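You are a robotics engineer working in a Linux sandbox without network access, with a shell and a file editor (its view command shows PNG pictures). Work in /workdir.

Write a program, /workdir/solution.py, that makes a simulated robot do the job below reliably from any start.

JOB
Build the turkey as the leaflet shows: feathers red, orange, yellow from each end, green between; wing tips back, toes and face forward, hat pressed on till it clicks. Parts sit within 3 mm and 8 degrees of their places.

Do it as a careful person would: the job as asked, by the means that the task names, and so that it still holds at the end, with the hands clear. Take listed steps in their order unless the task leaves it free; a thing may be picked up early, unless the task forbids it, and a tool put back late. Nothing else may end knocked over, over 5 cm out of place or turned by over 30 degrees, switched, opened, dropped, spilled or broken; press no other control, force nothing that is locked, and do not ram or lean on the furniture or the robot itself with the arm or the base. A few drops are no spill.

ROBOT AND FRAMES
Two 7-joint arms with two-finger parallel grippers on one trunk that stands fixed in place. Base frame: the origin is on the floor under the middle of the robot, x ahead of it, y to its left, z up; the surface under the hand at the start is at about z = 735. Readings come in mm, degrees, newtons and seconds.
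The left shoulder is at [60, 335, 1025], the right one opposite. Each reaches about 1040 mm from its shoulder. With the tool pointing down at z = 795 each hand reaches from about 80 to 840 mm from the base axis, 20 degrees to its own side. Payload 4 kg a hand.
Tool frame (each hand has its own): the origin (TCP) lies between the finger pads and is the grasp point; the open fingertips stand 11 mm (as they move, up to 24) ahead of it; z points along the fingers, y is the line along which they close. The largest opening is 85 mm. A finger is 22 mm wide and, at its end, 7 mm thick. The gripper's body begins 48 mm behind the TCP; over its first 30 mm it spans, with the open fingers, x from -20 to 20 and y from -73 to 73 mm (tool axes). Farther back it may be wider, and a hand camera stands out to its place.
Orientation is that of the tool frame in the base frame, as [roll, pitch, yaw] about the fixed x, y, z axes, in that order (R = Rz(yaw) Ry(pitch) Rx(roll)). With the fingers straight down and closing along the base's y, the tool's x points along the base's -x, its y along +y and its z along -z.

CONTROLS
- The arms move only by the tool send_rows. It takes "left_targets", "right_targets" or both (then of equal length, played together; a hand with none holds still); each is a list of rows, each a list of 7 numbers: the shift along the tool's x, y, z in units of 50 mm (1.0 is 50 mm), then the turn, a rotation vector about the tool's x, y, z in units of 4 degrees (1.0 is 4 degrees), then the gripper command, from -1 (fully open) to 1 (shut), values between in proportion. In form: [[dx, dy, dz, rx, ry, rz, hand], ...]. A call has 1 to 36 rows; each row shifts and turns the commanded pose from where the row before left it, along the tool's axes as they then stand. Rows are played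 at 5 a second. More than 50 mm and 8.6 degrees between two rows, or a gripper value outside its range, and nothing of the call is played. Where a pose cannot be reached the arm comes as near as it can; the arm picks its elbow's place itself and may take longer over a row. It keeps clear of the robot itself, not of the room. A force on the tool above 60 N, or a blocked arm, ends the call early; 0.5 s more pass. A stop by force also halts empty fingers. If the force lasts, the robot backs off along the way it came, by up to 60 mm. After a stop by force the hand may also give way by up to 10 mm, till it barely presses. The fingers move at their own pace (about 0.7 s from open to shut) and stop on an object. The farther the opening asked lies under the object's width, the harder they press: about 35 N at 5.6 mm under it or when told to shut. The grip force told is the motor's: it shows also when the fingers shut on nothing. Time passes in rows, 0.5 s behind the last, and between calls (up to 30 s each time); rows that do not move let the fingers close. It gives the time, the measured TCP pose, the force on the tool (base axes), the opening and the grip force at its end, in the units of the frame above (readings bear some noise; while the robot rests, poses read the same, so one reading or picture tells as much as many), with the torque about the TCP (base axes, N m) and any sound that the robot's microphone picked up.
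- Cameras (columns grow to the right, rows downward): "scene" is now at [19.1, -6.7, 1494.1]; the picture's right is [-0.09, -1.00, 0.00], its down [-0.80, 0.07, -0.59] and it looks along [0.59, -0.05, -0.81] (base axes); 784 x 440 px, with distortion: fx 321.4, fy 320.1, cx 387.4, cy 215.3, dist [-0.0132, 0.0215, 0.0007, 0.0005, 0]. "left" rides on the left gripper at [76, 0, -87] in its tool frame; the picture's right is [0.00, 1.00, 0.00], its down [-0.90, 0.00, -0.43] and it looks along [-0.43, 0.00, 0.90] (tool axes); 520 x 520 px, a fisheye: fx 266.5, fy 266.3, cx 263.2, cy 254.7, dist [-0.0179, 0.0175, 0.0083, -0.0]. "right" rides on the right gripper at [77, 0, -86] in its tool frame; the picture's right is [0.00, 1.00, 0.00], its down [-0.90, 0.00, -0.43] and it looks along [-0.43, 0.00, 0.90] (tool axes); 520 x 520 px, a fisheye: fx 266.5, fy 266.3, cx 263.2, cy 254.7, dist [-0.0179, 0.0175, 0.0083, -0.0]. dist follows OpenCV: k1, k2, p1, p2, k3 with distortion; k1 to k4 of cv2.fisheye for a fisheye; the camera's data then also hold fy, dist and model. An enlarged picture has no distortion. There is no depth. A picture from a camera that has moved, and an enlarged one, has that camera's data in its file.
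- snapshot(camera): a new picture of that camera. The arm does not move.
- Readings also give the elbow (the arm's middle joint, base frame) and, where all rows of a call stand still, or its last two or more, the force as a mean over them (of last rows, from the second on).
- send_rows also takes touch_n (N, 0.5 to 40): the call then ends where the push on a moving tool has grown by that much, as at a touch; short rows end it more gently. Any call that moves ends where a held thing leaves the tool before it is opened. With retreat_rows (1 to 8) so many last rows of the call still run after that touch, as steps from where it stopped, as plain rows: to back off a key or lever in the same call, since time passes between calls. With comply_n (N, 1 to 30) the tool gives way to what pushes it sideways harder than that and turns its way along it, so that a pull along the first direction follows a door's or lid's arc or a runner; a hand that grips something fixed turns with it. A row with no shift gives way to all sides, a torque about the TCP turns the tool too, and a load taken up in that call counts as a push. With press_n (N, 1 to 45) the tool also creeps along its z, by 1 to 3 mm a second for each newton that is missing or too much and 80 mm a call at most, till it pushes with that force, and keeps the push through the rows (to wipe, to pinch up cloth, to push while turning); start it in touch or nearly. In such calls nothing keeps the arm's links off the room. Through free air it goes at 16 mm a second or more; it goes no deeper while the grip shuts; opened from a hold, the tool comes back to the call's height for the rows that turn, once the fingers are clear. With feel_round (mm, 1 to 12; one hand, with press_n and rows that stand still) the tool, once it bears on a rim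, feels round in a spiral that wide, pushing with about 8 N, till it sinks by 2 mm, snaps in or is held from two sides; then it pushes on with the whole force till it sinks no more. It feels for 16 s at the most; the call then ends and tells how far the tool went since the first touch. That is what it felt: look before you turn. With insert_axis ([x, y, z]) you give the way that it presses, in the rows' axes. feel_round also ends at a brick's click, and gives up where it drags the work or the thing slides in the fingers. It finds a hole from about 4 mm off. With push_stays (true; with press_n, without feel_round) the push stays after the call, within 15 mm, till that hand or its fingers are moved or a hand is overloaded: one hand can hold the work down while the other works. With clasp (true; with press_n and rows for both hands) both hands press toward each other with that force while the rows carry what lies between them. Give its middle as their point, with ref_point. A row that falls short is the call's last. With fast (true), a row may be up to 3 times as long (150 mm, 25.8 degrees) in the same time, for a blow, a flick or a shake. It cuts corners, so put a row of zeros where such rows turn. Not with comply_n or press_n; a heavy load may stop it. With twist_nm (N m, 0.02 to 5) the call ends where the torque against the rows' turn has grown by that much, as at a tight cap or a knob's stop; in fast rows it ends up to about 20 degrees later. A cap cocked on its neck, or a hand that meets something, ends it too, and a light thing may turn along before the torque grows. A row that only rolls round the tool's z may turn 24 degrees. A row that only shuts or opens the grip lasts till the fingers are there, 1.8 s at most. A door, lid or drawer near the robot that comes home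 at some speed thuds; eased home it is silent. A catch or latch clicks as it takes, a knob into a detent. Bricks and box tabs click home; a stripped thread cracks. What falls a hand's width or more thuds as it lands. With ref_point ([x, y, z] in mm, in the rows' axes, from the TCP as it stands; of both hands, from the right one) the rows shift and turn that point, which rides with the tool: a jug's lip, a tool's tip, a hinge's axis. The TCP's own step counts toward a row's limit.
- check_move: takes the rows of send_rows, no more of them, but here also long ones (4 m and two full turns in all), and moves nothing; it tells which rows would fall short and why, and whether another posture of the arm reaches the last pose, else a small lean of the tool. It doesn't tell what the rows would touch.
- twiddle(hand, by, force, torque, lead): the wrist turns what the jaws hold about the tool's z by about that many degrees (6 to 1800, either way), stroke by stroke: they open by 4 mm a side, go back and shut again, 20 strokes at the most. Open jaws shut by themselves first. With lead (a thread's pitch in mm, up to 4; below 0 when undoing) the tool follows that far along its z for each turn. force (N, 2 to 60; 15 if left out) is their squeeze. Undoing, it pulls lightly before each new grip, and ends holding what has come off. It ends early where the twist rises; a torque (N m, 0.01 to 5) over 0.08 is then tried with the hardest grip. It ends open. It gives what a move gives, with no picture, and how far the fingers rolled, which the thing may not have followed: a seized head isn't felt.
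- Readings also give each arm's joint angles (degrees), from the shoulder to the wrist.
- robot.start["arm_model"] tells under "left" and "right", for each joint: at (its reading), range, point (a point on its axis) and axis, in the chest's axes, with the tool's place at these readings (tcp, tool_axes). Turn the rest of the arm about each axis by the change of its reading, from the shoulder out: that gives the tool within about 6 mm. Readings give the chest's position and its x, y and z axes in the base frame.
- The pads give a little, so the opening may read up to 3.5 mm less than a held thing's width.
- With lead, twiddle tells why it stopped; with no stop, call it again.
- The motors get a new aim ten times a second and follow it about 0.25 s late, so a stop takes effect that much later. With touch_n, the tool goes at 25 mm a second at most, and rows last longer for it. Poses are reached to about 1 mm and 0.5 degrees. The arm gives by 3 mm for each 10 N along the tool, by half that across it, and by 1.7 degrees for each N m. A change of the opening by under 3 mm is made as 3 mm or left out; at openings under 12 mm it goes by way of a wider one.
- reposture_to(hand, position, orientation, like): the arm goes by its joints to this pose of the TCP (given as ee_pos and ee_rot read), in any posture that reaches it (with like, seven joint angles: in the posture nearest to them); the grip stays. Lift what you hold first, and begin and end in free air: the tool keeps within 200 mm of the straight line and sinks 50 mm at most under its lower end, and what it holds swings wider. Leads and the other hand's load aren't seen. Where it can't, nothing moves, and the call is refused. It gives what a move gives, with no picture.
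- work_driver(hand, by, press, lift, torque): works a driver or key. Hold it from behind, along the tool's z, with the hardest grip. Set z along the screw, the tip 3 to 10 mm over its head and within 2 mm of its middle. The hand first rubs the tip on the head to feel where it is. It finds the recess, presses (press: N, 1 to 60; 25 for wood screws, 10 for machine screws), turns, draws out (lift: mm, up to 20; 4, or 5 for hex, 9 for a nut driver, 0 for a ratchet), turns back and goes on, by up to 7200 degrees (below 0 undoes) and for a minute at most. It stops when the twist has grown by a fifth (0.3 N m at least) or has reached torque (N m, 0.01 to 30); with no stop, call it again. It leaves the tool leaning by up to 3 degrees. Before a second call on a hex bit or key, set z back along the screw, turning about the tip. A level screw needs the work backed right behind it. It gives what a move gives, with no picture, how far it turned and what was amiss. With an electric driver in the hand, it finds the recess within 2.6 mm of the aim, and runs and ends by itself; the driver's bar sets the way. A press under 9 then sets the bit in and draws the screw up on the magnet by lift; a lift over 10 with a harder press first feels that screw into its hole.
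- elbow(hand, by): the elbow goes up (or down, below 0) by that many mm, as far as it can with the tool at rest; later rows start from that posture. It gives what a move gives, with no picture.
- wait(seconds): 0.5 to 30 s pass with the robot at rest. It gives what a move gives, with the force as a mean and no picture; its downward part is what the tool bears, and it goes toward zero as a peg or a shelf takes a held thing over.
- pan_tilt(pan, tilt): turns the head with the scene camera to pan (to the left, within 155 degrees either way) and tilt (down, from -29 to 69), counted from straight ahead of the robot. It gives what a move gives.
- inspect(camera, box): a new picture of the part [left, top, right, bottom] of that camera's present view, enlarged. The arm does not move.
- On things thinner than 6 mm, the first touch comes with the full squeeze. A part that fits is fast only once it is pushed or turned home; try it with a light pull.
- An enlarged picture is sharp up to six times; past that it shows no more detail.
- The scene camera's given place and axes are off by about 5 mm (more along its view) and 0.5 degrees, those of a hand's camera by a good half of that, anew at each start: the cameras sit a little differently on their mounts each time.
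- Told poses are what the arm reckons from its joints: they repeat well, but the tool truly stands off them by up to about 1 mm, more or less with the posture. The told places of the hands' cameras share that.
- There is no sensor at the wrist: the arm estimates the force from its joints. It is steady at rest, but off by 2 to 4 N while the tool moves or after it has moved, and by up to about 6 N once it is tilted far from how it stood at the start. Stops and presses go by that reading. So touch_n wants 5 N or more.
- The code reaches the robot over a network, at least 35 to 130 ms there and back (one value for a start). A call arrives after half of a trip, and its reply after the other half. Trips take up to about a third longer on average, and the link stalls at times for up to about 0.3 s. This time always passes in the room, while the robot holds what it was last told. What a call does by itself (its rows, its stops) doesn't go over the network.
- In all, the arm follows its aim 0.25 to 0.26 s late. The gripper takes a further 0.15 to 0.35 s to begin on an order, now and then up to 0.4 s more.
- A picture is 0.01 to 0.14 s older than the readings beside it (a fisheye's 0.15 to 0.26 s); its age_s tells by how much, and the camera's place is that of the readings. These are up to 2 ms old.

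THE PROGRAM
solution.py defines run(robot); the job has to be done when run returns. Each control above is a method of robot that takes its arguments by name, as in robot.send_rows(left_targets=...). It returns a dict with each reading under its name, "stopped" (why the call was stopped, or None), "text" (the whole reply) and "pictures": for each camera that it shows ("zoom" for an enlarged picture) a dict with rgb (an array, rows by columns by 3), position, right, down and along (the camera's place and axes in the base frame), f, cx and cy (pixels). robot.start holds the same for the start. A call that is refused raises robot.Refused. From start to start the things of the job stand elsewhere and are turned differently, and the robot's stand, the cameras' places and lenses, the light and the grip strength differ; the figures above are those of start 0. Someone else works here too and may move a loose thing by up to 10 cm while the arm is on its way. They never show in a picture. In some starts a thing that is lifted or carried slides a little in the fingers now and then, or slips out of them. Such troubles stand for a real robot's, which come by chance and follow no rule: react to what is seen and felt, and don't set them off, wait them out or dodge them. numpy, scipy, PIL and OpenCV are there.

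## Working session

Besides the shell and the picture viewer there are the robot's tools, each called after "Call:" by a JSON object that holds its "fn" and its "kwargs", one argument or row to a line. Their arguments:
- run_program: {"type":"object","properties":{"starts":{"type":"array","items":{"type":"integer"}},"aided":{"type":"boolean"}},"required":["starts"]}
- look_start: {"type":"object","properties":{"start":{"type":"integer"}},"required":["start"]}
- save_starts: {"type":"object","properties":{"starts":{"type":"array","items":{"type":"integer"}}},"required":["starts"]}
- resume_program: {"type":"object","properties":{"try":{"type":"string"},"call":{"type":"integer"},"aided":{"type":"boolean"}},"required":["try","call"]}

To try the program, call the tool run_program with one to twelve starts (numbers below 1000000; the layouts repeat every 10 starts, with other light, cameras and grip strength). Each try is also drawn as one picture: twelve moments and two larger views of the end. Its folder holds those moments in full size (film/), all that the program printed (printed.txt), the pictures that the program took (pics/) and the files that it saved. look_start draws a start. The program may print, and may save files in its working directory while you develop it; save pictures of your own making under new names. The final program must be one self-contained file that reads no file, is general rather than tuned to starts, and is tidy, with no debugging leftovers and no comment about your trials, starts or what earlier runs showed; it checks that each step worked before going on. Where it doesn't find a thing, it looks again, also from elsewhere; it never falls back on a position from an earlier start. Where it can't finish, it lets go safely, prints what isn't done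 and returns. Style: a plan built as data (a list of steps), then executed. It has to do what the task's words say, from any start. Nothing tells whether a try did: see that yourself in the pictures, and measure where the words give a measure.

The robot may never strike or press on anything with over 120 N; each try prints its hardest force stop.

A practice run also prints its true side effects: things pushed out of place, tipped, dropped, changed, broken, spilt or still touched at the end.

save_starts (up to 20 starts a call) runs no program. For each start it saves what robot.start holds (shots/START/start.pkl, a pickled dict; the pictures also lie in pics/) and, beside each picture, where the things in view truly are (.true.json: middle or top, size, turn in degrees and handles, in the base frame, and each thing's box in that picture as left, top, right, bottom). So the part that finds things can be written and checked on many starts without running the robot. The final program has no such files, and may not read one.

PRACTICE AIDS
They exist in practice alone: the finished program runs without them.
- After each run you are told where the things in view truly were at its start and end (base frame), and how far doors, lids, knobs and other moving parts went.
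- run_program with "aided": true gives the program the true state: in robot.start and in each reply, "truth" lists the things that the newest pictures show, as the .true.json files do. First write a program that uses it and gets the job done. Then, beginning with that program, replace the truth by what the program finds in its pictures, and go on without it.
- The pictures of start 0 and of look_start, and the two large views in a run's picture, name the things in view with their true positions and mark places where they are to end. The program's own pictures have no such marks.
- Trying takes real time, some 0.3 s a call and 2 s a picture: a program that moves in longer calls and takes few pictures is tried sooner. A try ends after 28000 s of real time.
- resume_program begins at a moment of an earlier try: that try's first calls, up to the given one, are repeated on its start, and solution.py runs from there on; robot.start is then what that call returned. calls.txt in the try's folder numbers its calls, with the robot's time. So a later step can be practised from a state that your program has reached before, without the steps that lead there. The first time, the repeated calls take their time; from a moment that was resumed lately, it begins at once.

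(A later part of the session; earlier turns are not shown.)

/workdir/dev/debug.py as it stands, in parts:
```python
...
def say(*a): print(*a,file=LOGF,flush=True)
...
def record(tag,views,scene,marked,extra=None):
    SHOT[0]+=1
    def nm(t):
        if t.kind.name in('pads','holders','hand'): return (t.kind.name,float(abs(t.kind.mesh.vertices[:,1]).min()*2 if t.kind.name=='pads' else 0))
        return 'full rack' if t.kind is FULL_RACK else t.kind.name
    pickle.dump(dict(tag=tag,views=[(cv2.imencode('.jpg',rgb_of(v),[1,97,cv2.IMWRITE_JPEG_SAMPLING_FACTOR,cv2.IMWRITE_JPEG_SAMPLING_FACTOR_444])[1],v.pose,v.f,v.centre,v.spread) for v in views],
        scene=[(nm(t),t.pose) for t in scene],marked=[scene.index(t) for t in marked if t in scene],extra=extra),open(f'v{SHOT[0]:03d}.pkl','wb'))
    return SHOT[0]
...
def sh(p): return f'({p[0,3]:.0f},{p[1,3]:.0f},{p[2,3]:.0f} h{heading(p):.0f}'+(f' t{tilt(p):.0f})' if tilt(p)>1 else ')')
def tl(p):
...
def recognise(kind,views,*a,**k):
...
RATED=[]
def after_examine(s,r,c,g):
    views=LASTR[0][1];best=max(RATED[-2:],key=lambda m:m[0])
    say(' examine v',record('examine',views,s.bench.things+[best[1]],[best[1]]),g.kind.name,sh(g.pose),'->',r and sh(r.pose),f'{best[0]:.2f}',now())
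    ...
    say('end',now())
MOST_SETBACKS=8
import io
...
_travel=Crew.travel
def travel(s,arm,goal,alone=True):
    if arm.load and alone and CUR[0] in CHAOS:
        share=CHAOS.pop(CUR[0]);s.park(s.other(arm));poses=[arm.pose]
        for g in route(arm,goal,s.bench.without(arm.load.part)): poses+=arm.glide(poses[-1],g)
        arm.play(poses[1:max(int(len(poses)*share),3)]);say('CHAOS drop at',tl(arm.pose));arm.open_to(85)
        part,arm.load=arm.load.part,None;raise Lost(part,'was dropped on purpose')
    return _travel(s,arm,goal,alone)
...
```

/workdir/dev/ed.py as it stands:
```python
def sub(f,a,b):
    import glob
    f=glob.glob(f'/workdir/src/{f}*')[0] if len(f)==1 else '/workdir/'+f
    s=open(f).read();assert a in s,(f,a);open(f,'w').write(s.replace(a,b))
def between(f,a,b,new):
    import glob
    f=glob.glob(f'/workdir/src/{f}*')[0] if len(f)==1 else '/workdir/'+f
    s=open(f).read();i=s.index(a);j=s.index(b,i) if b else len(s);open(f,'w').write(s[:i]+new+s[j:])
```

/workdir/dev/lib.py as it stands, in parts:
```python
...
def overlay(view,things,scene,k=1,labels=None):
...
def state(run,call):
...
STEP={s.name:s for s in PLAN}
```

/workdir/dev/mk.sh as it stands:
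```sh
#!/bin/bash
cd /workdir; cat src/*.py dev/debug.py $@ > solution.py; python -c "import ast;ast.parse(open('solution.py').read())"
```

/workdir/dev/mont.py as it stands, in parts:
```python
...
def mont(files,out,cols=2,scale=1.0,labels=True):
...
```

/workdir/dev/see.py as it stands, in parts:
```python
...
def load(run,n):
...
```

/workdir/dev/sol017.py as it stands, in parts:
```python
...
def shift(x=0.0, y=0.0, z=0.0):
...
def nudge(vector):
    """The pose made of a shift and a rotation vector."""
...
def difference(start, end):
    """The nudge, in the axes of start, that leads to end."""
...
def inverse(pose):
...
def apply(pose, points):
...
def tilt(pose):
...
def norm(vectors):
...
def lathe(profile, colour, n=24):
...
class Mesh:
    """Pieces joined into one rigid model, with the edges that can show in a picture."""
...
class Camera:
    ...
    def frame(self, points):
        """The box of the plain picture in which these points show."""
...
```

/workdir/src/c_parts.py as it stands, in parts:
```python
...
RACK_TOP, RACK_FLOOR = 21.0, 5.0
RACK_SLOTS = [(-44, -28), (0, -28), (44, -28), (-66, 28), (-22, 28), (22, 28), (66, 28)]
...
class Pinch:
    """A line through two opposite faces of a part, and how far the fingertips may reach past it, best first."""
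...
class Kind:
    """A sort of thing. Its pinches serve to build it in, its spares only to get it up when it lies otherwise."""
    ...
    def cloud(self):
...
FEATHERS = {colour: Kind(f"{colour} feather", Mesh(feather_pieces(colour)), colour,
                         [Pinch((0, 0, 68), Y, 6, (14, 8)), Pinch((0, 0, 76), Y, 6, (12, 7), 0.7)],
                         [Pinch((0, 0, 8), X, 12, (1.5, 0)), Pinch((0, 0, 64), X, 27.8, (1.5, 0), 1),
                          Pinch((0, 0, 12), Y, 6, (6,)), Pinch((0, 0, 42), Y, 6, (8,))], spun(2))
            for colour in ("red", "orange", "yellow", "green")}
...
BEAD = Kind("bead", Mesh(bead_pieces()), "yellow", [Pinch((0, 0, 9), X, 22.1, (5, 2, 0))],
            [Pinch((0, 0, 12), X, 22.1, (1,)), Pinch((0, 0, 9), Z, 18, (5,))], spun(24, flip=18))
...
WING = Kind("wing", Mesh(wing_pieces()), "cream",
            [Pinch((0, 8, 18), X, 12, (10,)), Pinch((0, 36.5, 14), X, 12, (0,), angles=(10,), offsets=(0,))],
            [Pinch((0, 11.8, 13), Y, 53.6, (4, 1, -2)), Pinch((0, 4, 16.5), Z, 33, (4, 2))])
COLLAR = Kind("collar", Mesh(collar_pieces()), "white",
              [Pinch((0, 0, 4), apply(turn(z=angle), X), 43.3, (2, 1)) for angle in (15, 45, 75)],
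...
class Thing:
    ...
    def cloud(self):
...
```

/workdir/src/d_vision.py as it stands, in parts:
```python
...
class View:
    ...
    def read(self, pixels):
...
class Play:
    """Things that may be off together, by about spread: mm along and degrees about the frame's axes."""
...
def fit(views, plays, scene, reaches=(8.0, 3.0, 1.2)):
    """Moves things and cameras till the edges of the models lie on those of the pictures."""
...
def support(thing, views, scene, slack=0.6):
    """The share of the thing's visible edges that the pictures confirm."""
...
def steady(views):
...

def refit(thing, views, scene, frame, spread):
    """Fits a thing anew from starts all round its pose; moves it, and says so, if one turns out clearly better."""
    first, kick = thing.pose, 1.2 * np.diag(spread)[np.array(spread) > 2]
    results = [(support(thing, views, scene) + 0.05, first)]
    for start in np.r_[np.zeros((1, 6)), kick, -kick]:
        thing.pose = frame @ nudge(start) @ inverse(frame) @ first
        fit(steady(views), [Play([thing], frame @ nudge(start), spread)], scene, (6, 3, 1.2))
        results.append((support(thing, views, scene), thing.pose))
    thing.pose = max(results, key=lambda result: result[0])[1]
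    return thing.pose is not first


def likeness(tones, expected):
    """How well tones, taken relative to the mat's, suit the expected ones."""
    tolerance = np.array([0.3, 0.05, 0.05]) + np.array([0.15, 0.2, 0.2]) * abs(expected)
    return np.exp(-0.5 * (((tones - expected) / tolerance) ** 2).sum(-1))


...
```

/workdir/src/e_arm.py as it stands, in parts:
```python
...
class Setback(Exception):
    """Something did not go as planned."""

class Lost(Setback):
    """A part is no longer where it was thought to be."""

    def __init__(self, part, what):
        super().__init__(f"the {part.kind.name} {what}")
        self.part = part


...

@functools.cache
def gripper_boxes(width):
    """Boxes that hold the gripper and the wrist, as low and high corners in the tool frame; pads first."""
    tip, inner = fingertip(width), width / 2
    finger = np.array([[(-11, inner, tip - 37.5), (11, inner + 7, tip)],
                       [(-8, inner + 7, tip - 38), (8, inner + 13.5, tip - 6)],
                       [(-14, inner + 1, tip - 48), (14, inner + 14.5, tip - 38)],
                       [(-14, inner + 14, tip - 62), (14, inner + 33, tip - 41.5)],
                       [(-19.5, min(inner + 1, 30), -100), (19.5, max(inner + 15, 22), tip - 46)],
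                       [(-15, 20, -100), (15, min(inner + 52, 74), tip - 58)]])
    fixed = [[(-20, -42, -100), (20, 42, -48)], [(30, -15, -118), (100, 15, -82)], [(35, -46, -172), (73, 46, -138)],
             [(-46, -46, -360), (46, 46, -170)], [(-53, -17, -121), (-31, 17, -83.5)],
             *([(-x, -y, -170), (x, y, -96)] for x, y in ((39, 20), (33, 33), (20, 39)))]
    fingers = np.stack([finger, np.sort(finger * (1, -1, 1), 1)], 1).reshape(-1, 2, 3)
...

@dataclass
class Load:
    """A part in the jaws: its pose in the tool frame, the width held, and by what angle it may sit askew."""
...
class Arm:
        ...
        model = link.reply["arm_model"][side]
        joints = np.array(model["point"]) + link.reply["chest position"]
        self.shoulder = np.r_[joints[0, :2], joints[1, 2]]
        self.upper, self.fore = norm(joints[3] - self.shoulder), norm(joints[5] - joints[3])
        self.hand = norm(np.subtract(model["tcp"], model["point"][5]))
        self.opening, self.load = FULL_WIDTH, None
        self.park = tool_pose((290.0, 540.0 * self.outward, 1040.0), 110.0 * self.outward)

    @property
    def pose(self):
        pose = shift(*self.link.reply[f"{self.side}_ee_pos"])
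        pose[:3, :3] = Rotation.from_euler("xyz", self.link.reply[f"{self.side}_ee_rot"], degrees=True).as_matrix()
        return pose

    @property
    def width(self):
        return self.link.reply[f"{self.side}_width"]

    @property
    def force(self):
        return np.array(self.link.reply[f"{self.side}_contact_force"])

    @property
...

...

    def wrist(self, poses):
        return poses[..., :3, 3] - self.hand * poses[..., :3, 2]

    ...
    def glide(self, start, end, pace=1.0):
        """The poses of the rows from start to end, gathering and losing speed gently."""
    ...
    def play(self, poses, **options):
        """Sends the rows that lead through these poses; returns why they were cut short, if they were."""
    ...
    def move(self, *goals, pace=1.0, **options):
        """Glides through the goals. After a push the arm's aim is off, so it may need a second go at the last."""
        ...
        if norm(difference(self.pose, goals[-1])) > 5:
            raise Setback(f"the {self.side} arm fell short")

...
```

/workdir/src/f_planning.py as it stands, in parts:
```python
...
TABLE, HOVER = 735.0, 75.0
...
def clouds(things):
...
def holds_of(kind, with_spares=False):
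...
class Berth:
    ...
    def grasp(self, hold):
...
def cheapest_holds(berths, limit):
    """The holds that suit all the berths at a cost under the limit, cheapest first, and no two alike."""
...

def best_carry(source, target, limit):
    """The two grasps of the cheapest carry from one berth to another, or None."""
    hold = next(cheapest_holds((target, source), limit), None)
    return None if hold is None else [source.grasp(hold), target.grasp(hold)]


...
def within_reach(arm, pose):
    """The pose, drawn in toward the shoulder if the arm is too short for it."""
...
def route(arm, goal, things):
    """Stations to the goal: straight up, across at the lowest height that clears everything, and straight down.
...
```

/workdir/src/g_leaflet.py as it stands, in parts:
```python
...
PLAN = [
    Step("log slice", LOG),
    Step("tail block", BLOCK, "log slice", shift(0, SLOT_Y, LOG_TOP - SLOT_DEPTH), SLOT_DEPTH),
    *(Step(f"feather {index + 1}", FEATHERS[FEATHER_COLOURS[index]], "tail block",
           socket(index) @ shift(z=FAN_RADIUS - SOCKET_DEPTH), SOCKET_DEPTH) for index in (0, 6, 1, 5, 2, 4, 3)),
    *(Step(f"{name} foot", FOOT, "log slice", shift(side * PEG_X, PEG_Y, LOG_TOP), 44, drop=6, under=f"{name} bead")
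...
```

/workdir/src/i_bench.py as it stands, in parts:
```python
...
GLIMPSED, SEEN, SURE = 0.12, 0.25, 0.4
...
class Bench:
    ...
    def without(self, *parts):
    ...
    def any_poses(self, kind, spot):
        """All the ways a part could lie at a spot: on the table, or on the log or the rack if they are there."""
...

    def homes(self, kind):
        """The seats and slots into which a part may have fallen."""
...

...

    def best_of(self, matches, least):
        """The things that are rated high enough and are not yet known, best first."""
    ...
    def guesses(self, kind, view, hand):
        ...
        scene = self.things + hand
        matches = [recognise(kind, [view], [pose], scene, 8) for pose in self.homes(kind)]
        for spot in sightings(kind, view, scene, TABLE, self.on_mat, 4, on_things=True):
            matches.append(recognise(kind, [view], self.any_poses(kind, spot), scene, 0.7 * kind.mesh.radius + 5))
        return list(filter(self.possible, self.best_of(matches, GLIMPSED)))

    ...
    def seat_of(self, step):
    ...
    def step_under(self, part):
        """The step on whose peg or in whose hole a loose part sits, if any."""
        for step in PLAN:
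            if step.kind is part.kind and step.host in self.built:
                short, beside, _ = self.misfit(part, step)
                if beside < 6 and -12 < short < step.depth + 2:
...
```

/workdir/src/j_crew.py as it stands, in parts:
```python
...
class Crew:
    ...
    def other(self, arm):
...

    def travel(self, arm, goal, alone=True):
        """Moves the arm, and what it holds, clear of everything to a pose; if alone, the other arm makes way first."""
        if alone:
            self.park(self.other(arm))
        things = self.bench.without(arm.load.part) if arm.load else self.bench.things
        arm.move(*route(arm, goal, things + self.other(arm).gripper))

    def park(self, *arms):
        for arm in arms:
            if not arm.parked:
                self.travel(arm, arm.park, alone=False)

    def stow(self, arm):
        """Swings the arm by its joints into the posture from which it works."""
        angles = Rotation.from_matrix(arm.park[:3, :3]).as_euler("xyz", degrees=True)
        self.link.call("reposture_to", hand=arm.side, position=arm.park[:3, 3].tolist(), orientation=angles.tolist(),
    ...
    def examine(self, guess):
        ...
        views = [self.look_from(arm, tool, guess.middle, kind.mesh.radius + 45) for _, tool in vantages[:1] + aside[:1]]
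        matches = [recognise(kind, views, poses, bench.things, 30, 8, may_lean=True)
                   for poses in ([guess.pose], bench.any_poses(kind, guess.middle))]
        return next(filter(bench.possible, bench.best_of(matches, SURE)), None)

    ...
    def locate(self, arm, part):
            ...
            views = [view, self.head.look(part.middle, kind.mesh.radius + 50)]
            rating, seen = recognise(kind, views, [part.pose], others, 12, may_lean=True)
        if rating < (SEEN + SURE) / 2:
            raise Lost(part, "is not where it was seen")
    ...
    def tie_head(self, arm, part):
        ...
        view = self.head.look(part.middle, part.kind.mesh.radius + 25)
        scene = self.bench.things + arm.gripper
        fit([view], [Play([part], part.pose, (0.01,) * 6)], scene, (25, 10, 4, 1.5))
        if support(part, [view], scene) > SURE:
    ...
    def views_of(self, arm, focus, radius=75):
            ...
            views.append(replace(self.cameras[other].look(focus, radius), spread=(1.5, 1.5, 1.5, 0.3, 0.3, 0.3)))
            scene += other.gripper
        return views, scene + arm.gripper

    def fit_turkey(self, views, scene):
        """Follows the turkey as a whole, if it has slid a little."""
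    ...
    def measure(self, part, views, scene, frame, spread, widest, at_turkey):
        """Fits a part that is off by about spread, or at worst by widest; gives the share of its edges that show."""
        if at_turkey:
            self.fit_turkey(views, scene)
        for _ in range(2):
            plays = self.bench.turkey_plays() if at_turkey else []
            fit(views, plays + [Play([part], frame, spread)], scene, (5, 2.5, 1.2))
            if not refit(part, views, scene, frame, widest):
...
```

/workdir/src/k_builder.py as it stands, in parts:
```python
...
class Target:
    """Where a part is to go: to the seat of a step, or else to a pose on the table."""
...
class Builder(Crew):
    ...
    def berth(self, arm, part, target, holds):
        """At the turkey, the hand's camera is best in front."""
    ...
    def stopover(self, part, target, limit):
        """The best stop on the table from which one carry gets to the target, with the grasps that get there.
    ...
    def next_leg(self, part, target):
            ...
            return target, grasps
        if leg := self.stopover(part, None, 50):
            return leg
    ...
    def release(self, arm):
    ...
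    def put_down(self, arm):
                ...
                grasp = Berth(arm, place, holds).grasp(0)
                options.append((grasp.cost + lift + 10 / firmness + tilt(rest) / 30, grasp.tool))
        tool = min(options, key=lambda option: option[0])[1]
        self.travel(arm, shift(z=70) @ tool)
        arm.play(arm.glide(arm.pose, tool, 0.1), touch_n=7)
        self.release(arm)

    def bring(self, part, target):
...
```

```bash
cd /workdir && awk '/== feather 7/{f=1} f{print} /== feather 2/{exit}' runs/022_start16/log.txt | grep -vE "talock" | cut -c1-170 | head -50; grep -B5 -A12 "foot has shifted" runs/022_start16/log.txt | grep -v talock | cut -c1-170
```

```text
== feather 7 call 193 t=441 real=401
 leg red feather (587,207,741 h-109) -> feather 7 l c=2.3 w=6 (589,211,818 az71 ln25) (484,-43,848 az-121 ln41) cpu=0 call 193
  locate v30 red feather (583,211,741 h-109) moved [-4.5  4.5 -0.1] 0deg s=0.73 r=0.00 
  take off=[ 0.4 -0.2  0.1  0.2 -0.2  0.3] w=5.9 F=[1.  1.  0.5]
  measure v31 part [0.1 0.1 1.4 0.2 0.1 0.6] s=0.69/0.72 log [ 0.3 -1.8  0.3 -0. ] s=0.74/0.88
  measure v32 part [ 0.3  0.1 -0.5 -0.1 -0.5  0.1] s=0.48/0.68 log [ 0.8  0.9  0.1 -0. ] s=0.71/0.87
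  push short=1.5 F=[1.  2.2 1.2] w=5.9 off=[ 0.8  0.1 -1.3  0.2 -0.4  0.2]
  measure v33 part [-0.1  0.  -1.2  0.4 -2.5 -0.8] s=0.69/0.73 log [-0.4 -0.8  0.4 -0.4] s=0.78/0.88
  misfit [0.2 0.3 3.2]
== feather 2 call 211 t=476 real=439
== left foot call 320 t=698 real=677
 leg foot (471,-473,735 h-169) -> left foot r c=1.5 w=22.0 (471,-474,761 az-79 ln0) (367,-117,789 az-30 ln0) cpu=0 call 320
  locate v57 foot (474,-476,735 h-169) moved [ 2.8 -3.4 -0. ] 0deg s=0.71 r=0.60 
  take off=[ 0.7 -0.2  0.1 -0.  -0.1  0.6] w=22.0 F=[1.7 0.8 0.7]
  measure v58 part [ 0.4 -0.2  2.5 -0.2 -4.3  0.2] s=0.57/0.66 log [-0.5  0.7  0.2  0.5] s=0.87/0.91
SETBACK the foot has shifted too far in the fingers call 329 t=722 real=700 ['run', 'run', 'work', 'do', 'build_in', 'bring', 'insert', 'line_up']
RECOVER call 329 t=722 real=700
  PUT DOWN right call 329 t=722 real=700
review v 59 []
inspect v 60 [] call 349 t=770 real=741
== left foot call 349 t=770 real=741
 leg foot (456,-436,745 h30 t180) -> left foot r c=1.7 w=22.0 (457,-438,762 az-60 ln0) (368,-115,790 az-30 ln0) cpu=0 call 349
  locate v61 foot (456,-435,745 h30 t180) moved [-0.3  0.6 -0.3] 0deg s=0.72 r=0.64 
  take off=[ 0.   0.5 -0.4 -0.1  0.3  0.1] w=22.0 F=[ 3.4  0.5 -0.2]
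  measure v62 part [-0.1 -0.2  1.  -0.2 -1.7  0.1] s=0.52/0.67 log [ 1.3  0.3 -0.1  0.6] s=0.87/0.91
  push short=-1.8 F=[4.9 0.4 2. ] w=22.0 off=[-0.3 -0.8  1.8  0.3 -0.2 -0.3]
  measure v63 part [ 0.2  0.2  1.   0.5  1.  -1.3] s=0.62/0.47 log [ 0.7  0.1 -0.2  0.5] s=0.83/0.88
```

```bash
cd /workdir && awk '/== feather 1/{f=1} f{print} /== feather 7/{exit}' runs/022_start16/log.txt | grep -vE "talock" | cut -c1-170 | head -50;  python dev/see.py 022_start16 "15,18,19,21,22" 4 0.55
```

```text
== feather 1 call 87 t=181 real=181
 leg red feather (519,209,740 h-108) -> (648,-0,741 h180 t82) l c=4.7 w=6.0 (522,218,830 az72 ln35) (560,0,762 az-0 ln47) cpu=13 call 87
  locate v14 red feather (523,208,740 h-108) moved [ 4.1 -0.9 -0.1] 1deg s=0.72 r=0.00 
  take off=[ 0.2 -0.5 -0.7  0.2  0.   0.3] w=5.9 F=[-0.3  0.3  0.7]
  measure v15 part [-2.1 -0.   5.3  0.4  6.   0.2] s=0.54/0.84
SETBACK the red feather has shifted too far in the fingers call 96 t=216 real=222 ['run', 'run', 'work', 'do', 'build_in', 'bring', 'insert', 'line_up']
RECOVER call 96 t=216 real=222
  PUT DOWN left call 96 t=216 real=222
review v 16 [('rack', '(554,195,736 h-109)'), ('red feather', '(587,207,741 h-109)'), ('orange feather', '(573,165,740 h-109)'), ('orange feather', '(541,246,741 h-109)')
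inspect v 17 [] call 118 t=272 real=267
== feather 1 call 118 t=272 real=267
 leg red feather (600,-1,735 h30) -> feather 1 l c=3.8 w=6 (593,-5,808 az-150 ln60) (378,-219,850 az59 ln6) cpu=0 call 118
  locate v18 red feather (601,-2,735 h32) moved [ 1.  -0.8  0.2] 2deg s=0.50 r=0.39 
SETBACK the jaws did not shut squarely on the red feather call 125 t=290 real=279 ['run', 'work', 'do', 'build_in', 'bring', 'pick', 'take']
RECOVER call 125 t=290 real=279
review v 19 []
inspect v 20 [] call 143 t=334 real=310
== feather 1 call 143 t=334 real=310
 leg red feather (601,-2,735 h32) -> feather 1 l c=3.8 w=6 (594,-6,808 az-148 ln60) (378,-219,850 az59 ln6) cpu=0 call 143
SETBACK the red feather is not where it was seen call 146 t=343 real=316 ['work', 'do', 'build_in', 'bring', 'pick', 'locate']
  locate v21 red feather (601,-2,735 h32) moved [0. 0. 0.] 0deg s=0.28 r=0.29 the red feather is not where it was seen
RECOVER call 146 t=343 real=316
review v 22 []
inspect v 23 [] call 164 t=388 real=348
 guesses v 24 red feather ['(597,-8,741 h28 t83)'] call 168 t=388 real=352
 examine v 25 red feather (597,-8,741 h28 t83) -> (594,-5,741 h29 t82) 0.56 call 173 t=402 real=361
== feather 1 call 173 t=402 real=361
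 leg red feather (594,-5,741 h29 t82) -> feather 1 l c=1.2 w=6 (652,27,766 az29 ln3) (381,-214,856 az-121 ln19) cpu=0 call 173
  locate v26 red feather (592,-5,741 h27 t82) moved [-1.2  0.4  0.5] 0deg s=0.52 r=0.57 
  take off=[-0.4  0.6 -0.9 -0.2  0.  -0.1] w=5.9 F=[1.1 0.4 1. ]
  measure v27 part [-1.7  0.   1.7 -0.4 -0.1  0.4] s=0.73/0.69 log [-1.1  1.  -0.1  0.1] s=0.82/0.80
  measure v28 part [ 0.4  0.   0.4  0.  -0.4  0.1] s=0.67/0.67 log [-0.1  0.3 -0.1 -0.2] s=0.83/0.81
  push short=-0.1 F=[ 0.4 -1.6  1.5] w=5.9 off=[ 0.  -0.2  0.6 -0.  -0.6  0.4]
  measure v29 part [-1.  -0.5 -0.4  0.1  3.7  0.8] s=0.90/0.71 log [-0.4 -0.2 -0.4  0.1] s=0.83/0.80
  misfit [0.3 0.2 3.2]
== feather 7 call 193 t=441 real=401
```

View /workdir/dev/m.png

```text
read_image /workdir/dev/m.png failed: ret.returncode=1, ret.stderr=b'convert: the picture is 4204x1216 pixels; each side may be at most 4096\n'
```

```bash
cd /workdir && python dev/see.py 022_start16 "15,18,21,25" 3 0.55
```

```text
(no output)
```

View /workdir/dev/m.png

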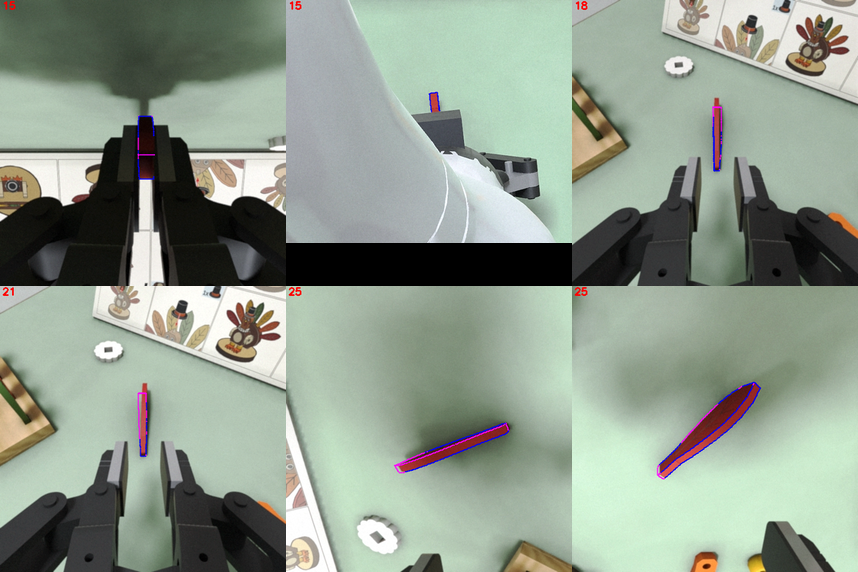

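```bash
cd /workdir && cat > /tmp/e.py <<'E'
from ed import *
sub('c','''            [Pinch((0, 8, 18), X, 12, (10,)), Pinch((0, 36.5, 14), X, 12, (0,), angles=(10,), offsets=(0,))],''',
'''            [Pinch((0, 8, 18), X, 12, (10,)),
             *(Pinch((0, y, z), X, 12, (0,), cost, (angle,), (0,))
               for y, z, angle, cost in ((36.5, 14, 10, 0), (36.5, 15.3, 11, 0.3), (37.8, 15, 13, 1)))],''')
# wider second ring of starts
between('d','def refit(','def likeness(','''def refit(thing, views, scene, frame, spread):
    """Fits a thing anew from starts all round its pose; moves it, and says so, if one turns out clearly better."""
    first, kick = thing.pose, 1.2 * np.diag(spread)[np.array(spread) > 2]
    results = [(support(thing, views, scene) + 0.05, first)]
    for ring in (np.r_[np.zeros((1, 6)), kick, -kick], 2 * np.r_[kick, -kick]):
        for start in ring:
            thing.pose = frame @ nudge(start) @ inverse(frame) @ first
            fit(steady(views), [Play([thing], frame @ nudge(start), spread)], scene, (6, 3, 1.2))
            results.append((support(thing, views, scene) - 0.002 * norm(start), thing.pose))
        rating, thing.pose = max(results, key=lambda result: result[0])
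        if rating > 0.62:
            break
    return thing.pose is not first


''')
sub('e','''class Lost(Setback):''','''class Cornered(Setback):
    """An arm's joints have come to the ends of their ranges."""


class Lost(Setback):''')
sub('e','''@dataclass
class Load:''','''@functools.cache
def limb_kind(length):
    return Kind("limb", Mesh([lathe([(50, -30), (50, length + 30)], "any", 8)]), "any")


def limb(start, end):
    pose = shift(*start)
    pose[:3, :3] = Rotation.align_vectors([end - start], [Z])[0].as_matrix()
    return Thing(limb_kind(round(norm(end - start), -1)), pose)


@dataclass
class Load:''')
sub('e','''    def wrist(self, poses):''','''    @property
    def shape(self):
        """The whole arm, as things that hide others."""
        elbow = np.array(self.link.reply[f"{self.side}_elbow"])
        return [limb(self.shoulder, elbow), limb(elbow, self.wrist(self.pose))] + self.gripper

    @property
    def flipped(self):
        """Whether the wrist is bent the other way than the planning takes it to be."""
        return self.link.reply[f"{self.side}_joint angles"][5] < 0

    def wrist(self, poses):''')
sub('e','raise Setback(f"the {self.side} arm fell short")','raise Cornered(f"the {self.side} arm fell short")')
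between('j','    def travel(','    def park(','''    def travel(self, arm, goal, alone=True):
        """Moves the arm, and what it holds, clear of everything to a pose; if alone, the other arm makes way first."""
        if alone:
            self.park(self.other(arm))
        things = (self.bench.without(arm.load.part) if arm.load else self.bench.things) + self.other(arm).gripper
        if arm.flipped and norm(difference(arm.pose, goal)) > 150:
            self.stow(arm)
        try:
            arm.move(*route(arm, goal, things))
        except Cornered:
            self.stow(arm)
            arm.move(*route(arm, goal, things))

''')
sub('j','''        """Swings the arm by its joints into the posture from which it works."""
''','''        """Lifts the hand over everything and swings the arm by its joints into the posture from which it works."""
        if (rise := arm.park[2, 3] - arm.pose[2, 3]) > 20:
            arm.play(arm.glide(arm.pose, within_reach(arm, shift(z=rise) @ arm.pose), 0.7))
''')
sub('j','''        matches = [recognise(kind, views, poses, bench.things, 30, 8, may_lean=True)
                   for poses in ([guess.pose], bench.any_poses(kind, guess.middle))]
        return next(filter(bench.possible, bench.best_of(matches, SURE)), None)''','''        return next(iter(bench.best_of(bench.matches(guess, views, []), SURE)), None)''')
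sub('j','''            rating, seen = recognise(kind, views, [part.pose], others, 12, may_lean=True)
''','''            rating, seen = max(bench.matches(part, views, arm.shape), key=lambda match: match[0], default=(0, part))
''')
sub('j','scene = self.bench.things + arm.gripper\n        fit([view], [Play([part], part.pose, (0.01,)','scene = self.bench.things + arm.shape\n        fit([view], [Play([part], part.pose, (0.01,)')
sub('j','''            scene += other.gripper
        return views, scene + arm.gripper''','''            scene += other.shape
        return views, scene + arm.shape''')
between('i','    def homes(','    def best_of(','''    def homes(self, kind, things):
        """The seats and slots into which a part may have fallen, if none of the things is in them."""
        poses = [self.seat_of(step) for step in PLAN if step.kind is kind and step.host in self.built]
        if kind in FEATHERS.values():
            poses += [rack.pose @ shift(x, y, RACK_FLOOR) for rack in self.rack[:1] for x, y in RACK_SLOTS]
        return [pose for pose in poses if all(norm(thing.pose[:3, 3] - pose[:3, 3]) > 4 for thing in things)]

    def possible(self, part, things):
        """Whether a part could lie like this: resting with nothing reaching into it, or on a peg or in a hole."""
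        planes = ConvexHull(part.kind.mesh.vertices).equations
        depth = (apply(inverse(part.pose), clouds(things)) @ planes[:, :3].T + planes[:, 3]).max(1)
        rests = abs(part.cloud[:, 2].min() - TABLE) < 4 or depth.min() < 3
        return bool(rests and (depth < -2.5).sum() < 6 or self.step_under(part)
                    or any(norm(home[:3, 3] - part.pose[:3, 3]) < 6 for home in self.homes(part.kind, things)))

    def matches(self, guess, views, arm):
        """The rated ways in which a part may lie near a guess: leaning like it, at rest, or in a seat or slot."""
        kind, things = guess.kind, self.without(guess)
        homes = [pose for pose in self.homes(kind, things) if norm(Thing(kind, pose).middle - guess.middle) < 35]
        found = [recognise(kind, views, [guess.pose], things + arm, 15, may_lean=True),
                 *(recognise(kind, views, [pose], things + arm, 4) for pose in homes),
                 *(recognise(kind, views, self.any_poses(kind, guess.middle), things + arm, 30, 8, may_lean)
                   for may_lean in (False, True))]
        return [match for match in found if self.possible(match[1], things)]

''')
sub('i','for pose in self.homes(kind)]\n        for spot','for pose in self.homes(kind, self.things)]\n        for spot')
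sub('i','return list(filter(self.possible, self.best_of(matches, GLIMPSED)))','return self.best_of([match for match in matches if self.possible(match[1], self.things)], GLIMPSED)')
sub('k','''        if leg := self.stopover(part, None, 50):''','''        if all(best_hold(self.berth(arm, part, target, holds_of(part.kind))) is None for arm in self.arms):
            raise Setback(f"there is no room for the hand at the {part.kind.name}'s place")
        if leg := self.stopover(part, None, 50):''')
sub('f','''def best_carry(source, target, limit):
    """The two grasps of the cheapest carry from one berth to another, or None."""
    hold = next(cheapest_holds((target, source), limit), None)
''','''def best_hold(*berths, limit=16):
    return next(cheapest_holds(berths, limit), None)


def best_carry(source, target, limit):
    """The two grasps of the cheapest carry from one berth to another, or None."""
    hold = best_hold(target, source, limit=limit)
''')
sub('k','grasp.cost + lift + 10 / firmness + tilt(rest) / 30','grasp.cost + lift + 30 / firmness + tilt(rest) / 30')
sub('k','''        arm.play(arm.glide(arm.pose, tool, 0.1), touch_n=7)
        self.release(arm)''','''        arm.play(arm.glide(arm.pose, tool, 0.1), touch_n=7)
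        load.part.pose = shift(z=TABLE - load.part.cloud[:, 2].min()) @ load.part.pose
        self.release(arm)''')
sub('dev/debug.py','''    SHOT[0]+=1
''','''    SHOT[0]+=1
    if extra and 'built' in extra:
        keep=[i for i,t in enumerate(scene) if t.kind.name!='limb'];extra=dict(extra,prior=[extra['prior'][i] for i in keep])
    scene=[t for t in scene if t.kind.name!='limb']
''')
sub('dev/debug.py',"best=max(RATED[-2:],key=lambda m:m[0])","best=max(RATED[-3:],key=lambda m:m[0])")
sub('dev/debug.py',"MOST_SETBACKS=8","MOST_SETBACKS=12\nwrap_method(Crew,'stow',before=lambda s,arm:say('  STOW',arm.side,arm.link.reply[arm.side+'_joint angles']) if not arm.parked and NC[0]>4 else 0)")
E
PYTHONPATH=dev python /tmp/e.py && cat > dev/t_dbg.py <<'E'
exec(open('/workdir/dev/see.py').read().split("if __name__")[0])
for run,call in (('022_start10',388),('022_start10',536),('022_start17',292),('022_start16',424)):
    B=state(run,call);b=B.bench;st=STEP['right wing']
    part=[t for t in b.loose if t.kind is WING][0]
    for arm in B.arms[1:]:
        be=B.berth(arm,part,Target(st),holds_of(WING))
        out=[]
        for h in itertools.islice(cheapest_holds([be],30),4): g=be.grasp(h);out.append(f'{h}:{g.cost:.1f}{tl(g.tool)}')
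        print('  ',arm.side,out)
# slide of record 72
views,scene,marked,ex=load('022_start13',72);part=marked[0]
for t,p in zip(scene,ex['prior']): t.pose=p
p0=part.pose;B.measure(part,views,scene,ex['frame'],ex['spread'],ex['widest'],False)
print(difference(ex['frame'],part.pose@inverse(p0)@ex['frame']),support(part,views,scene))
# bead on its peg
B=state('022_start10',255);views,scene,marked,ex=load('022_start10',52);t0=time.time()
print([(round(r,2),sh(t.pose)) for r,t in B.bench.matches(Thing(BEAD,marked[0].pose),views,[])],time.time()-t0)
print(len(B.arms[0].shape))
E
python dev/t_dbg.py
```

```text
   right ['435:0.6(410,62,836 az-12 ln11)']
   right ['433:0.3(410,62,835 az-11 ln10)', '434:4.9(410,62,837 az169 ln11)']
   right ['435:0.6(439,-89,836 az-30 ln11)']
   right ['435:0.6(419,-86,835 az-30 ln11)']
[-4.19 -0.02 -0.17 -0.14 -3.1   0.4 ] 0.45714149226188666
[(np.float64(0.52), '(375,51,769 h-8)'), (np.float64(0.56), '(369,19,768 h-107)'), (np.float64(0.19), '(364,28,774 h24 t126)'), (np.float64(0.48), '(375,51,768 h2 t3)')] 2.0851542949676514
5
```

```bash
cd /workdir && cat > /tmp/e.py <<'E'
from ed import *
sub('i','if step.kind is part.kind and step.host in self.built:\n                short','if step.kind is part.kind and step.host in self.built and step.name not in self.built:\n                short')
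sub('i','"""The step on whose peg or in whose hole a loose part sits, if any."""','"""The open step on whose peg or in whose hole a loose part sits, if any."""')
E
PYTHONPATH=dev python /tmp/e.py; cat > dev/t_dbg.py <<'E'
exec(open('/workdir/dev/see.py').read().split("if __name__")[0])
views,scene,marked,ex=load('022_start13',72);part=marked[0]
for t,p in zip(scene,ex['prior']): t.pose=p
p0=part.pose;F=ex['frame'];R=[]
for x in (-12,-6,0,6,12):
  for z in (-6,0,6,12):
    for a in (-20,-10,0,10,20):
        s=np.array([x,0,z,0,a,0.]);part.pose=F@nudge(s)@inverse(F)@p0
        fit(steady(views),[Play([part],F@nudge(s),ex['widest'])],scene,(6,3,1.2))
        R.append((support(part,views,scene),s,difference(F,part.pose@inverse(p0)@F),part.pose))
R.sort(key=lambda r:-r[0])
for r in R[:8]: print(round(r[0],2),r[1],r[2])
part.pose=R[0][3]
mont([overlay(v,[part],scene)[:,:520] for v in views],'dev/m.png',2,1)
E
python dev/t_dbg.py
```

```text
0.53 [ 12.   0.   0.   0. -20.   0.] [ 10.88   0.06   6.31   0.13 -40.49   0.27]
0.52 [  6.   0.  12.   0. -20.   0.] [ 10.49   0.14   6.82   0.1  -39.98   0.01]
0.51 [ 12.   0.   6.   0. -20.   0.] [ 10.59   0.07   6.69   0.11 -39.72   0.25]
0.51 [ 12.   0.   6.   0. -10.   0.] [ 11.02   0.07   5.79   0.04 -41.19   0.21]
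0.51 [ 12.   0.  12.   0. -10.   0.] [ 10.57   0.06   6.75   0.1  -39.46   0.28]
0.51 [ 12.   0.  12.   0. -20.   0.] [ 10.58   0.07   6.72   0.05 -39.63   0.22]
0.5 [  0.   0.   0.   0. -10.   0.] [-3.43  0.02  1.96 -0.02 -2.08  0.41]
0.5 [-12.   0.   6.   0. -10.   0.] [-3.45  0.02  2.01 -0.04 -1.97  0.4 ]
```

View /workdir/dev/m.png

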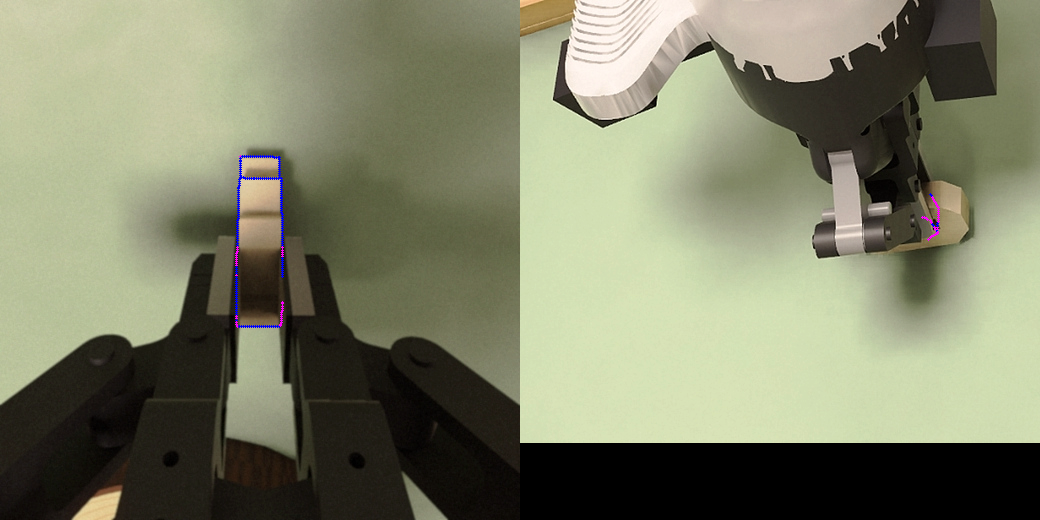

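```bash
cd /workdir && cat > dev/t_dbg.py <<'E'
exec(open('/workdir/dev/see.py').read().split("if __name__")[0])
views,scene,marked,ex=load('022_start13',72);part=marked[0]
for t,p in zip(scene,ex['prior']): t.pose=p
p0=part.pose;F=ex['frame'];R=[]
for x in (-8,0,8):
  for z in (6,10,14,18):
    for a in (-10,0,10):
        s=np.array([x,0,z,0,a,0.]);part.pose=F@nudge(s)@inverse(F)@p0
        V=[replace(v) for v in views]
        fit(V,[Play([part],F@nudge(s),(3,.3,3,.5,4,.5))],scene,(6,3,1.2))
        R.append((support(part,V,scene),s,difference(F,part.pose@inverse(p0)@F),part.pose,V))
R.sort(key=lambda r:-r[0])
for r in R[:6]: print(round(r[0],2),r[1],r[2],difference(views[1].pose,r[4][1].pose))
part.pose=R[0][3]
mont([overlay(v,[part],scene)[:,:520] if i==0 else overlay(v,[part],scene)[:,200:720] for i,v in enumerate(R[0][4])],'dev/m.png',2,0.8)
E
python dev/t_dbg.py
```

```text
0.61 [  0.   0.  18.   0. -10.   0.] [ 0.88  0.16 11.78  0.09 -5.79  0.15] [-1.39  2.27 -2.57 -0.08 -0.05 -0.16]
0.61 [ 0.  0. 18.  0. 10.  0.] [ 0.88  0.11 11.9   0.07 -5.39  0.15] [-1.41  2.35 -2.55 -0.09 -0.06 -0.16]
0.61 [  0.   0.  14.   0. -10.   0.] [ 0.88  0.16 11.59  0.08 -5.75  0.04] [-1.4   2.21 -2.55 -0.08 -0.05 -0.15]
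0.61 [ 0.  0. 18.  0.  0.  0.] [ 0.89  0.16 11.8   0.08 -5.65  0.07] [-1.41  2.26 -2.55 -0.08 -0.06 -0.16]
0.61 [ 0.  0. 10.  0.  0.  0.] [ 0.96  0.16 11.33  0.09 -5.55  0.1 ] [-1.46  2.18 -2.58 -0.08 -0.06 -0.14]
0.61 [  0.   0.  10.   0. -10.   0.] [ 0.9   0.16 11.4   0.09 -5.81  0.04] [-1.42  2.16 -2.54 -0.08 -0.06 -0.15]
```

View /workdir/dev/m.png

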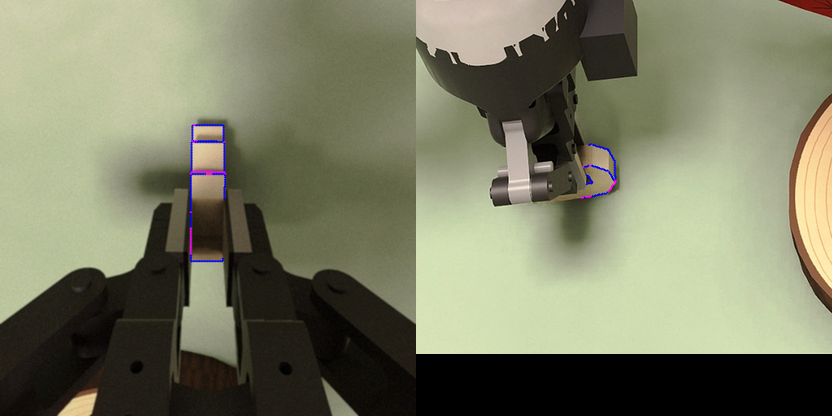

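```bash
cd /workdir && cat > /tmp/e.py <<'E'
from ed import *
sub('d','''    first, kick = thing.pose, 1.2 * np.diag(spread)[np.array(spread) > 2]
    results = [(support(thing, views, scene) + 0.05, first)]
    for ring in (np.r_[np.zeros((1, 6)), kick, -kick], 2 * np.r_[kick, -kick]):
''','''    first, free = thing.pose, np.array(spread) > 2
    kick, slide = 1.2 * np.diag(spread)[free], np.r_[-frame[2, :3], 0, 0, 0] * free
    results = [(support(thing, views, scene) + 0.05, first)]
    for ring in (np.r_[np.outer((0, 7, 13), slide), kick, -kick], np.r_[[19 * slide], 2 * kick, -2 * kick]):
''')
sub('j','''            self.fit_turkey(views, scene)
        for _ in range(2):''','''            self.fit_turkey(views, scene)
        else:
            views = steady(views)
        for _ in range(2):''')
E
PYTHONPATH=dev python /tmp/e.py; dev/mk.sh
```

```text
(no output)
```

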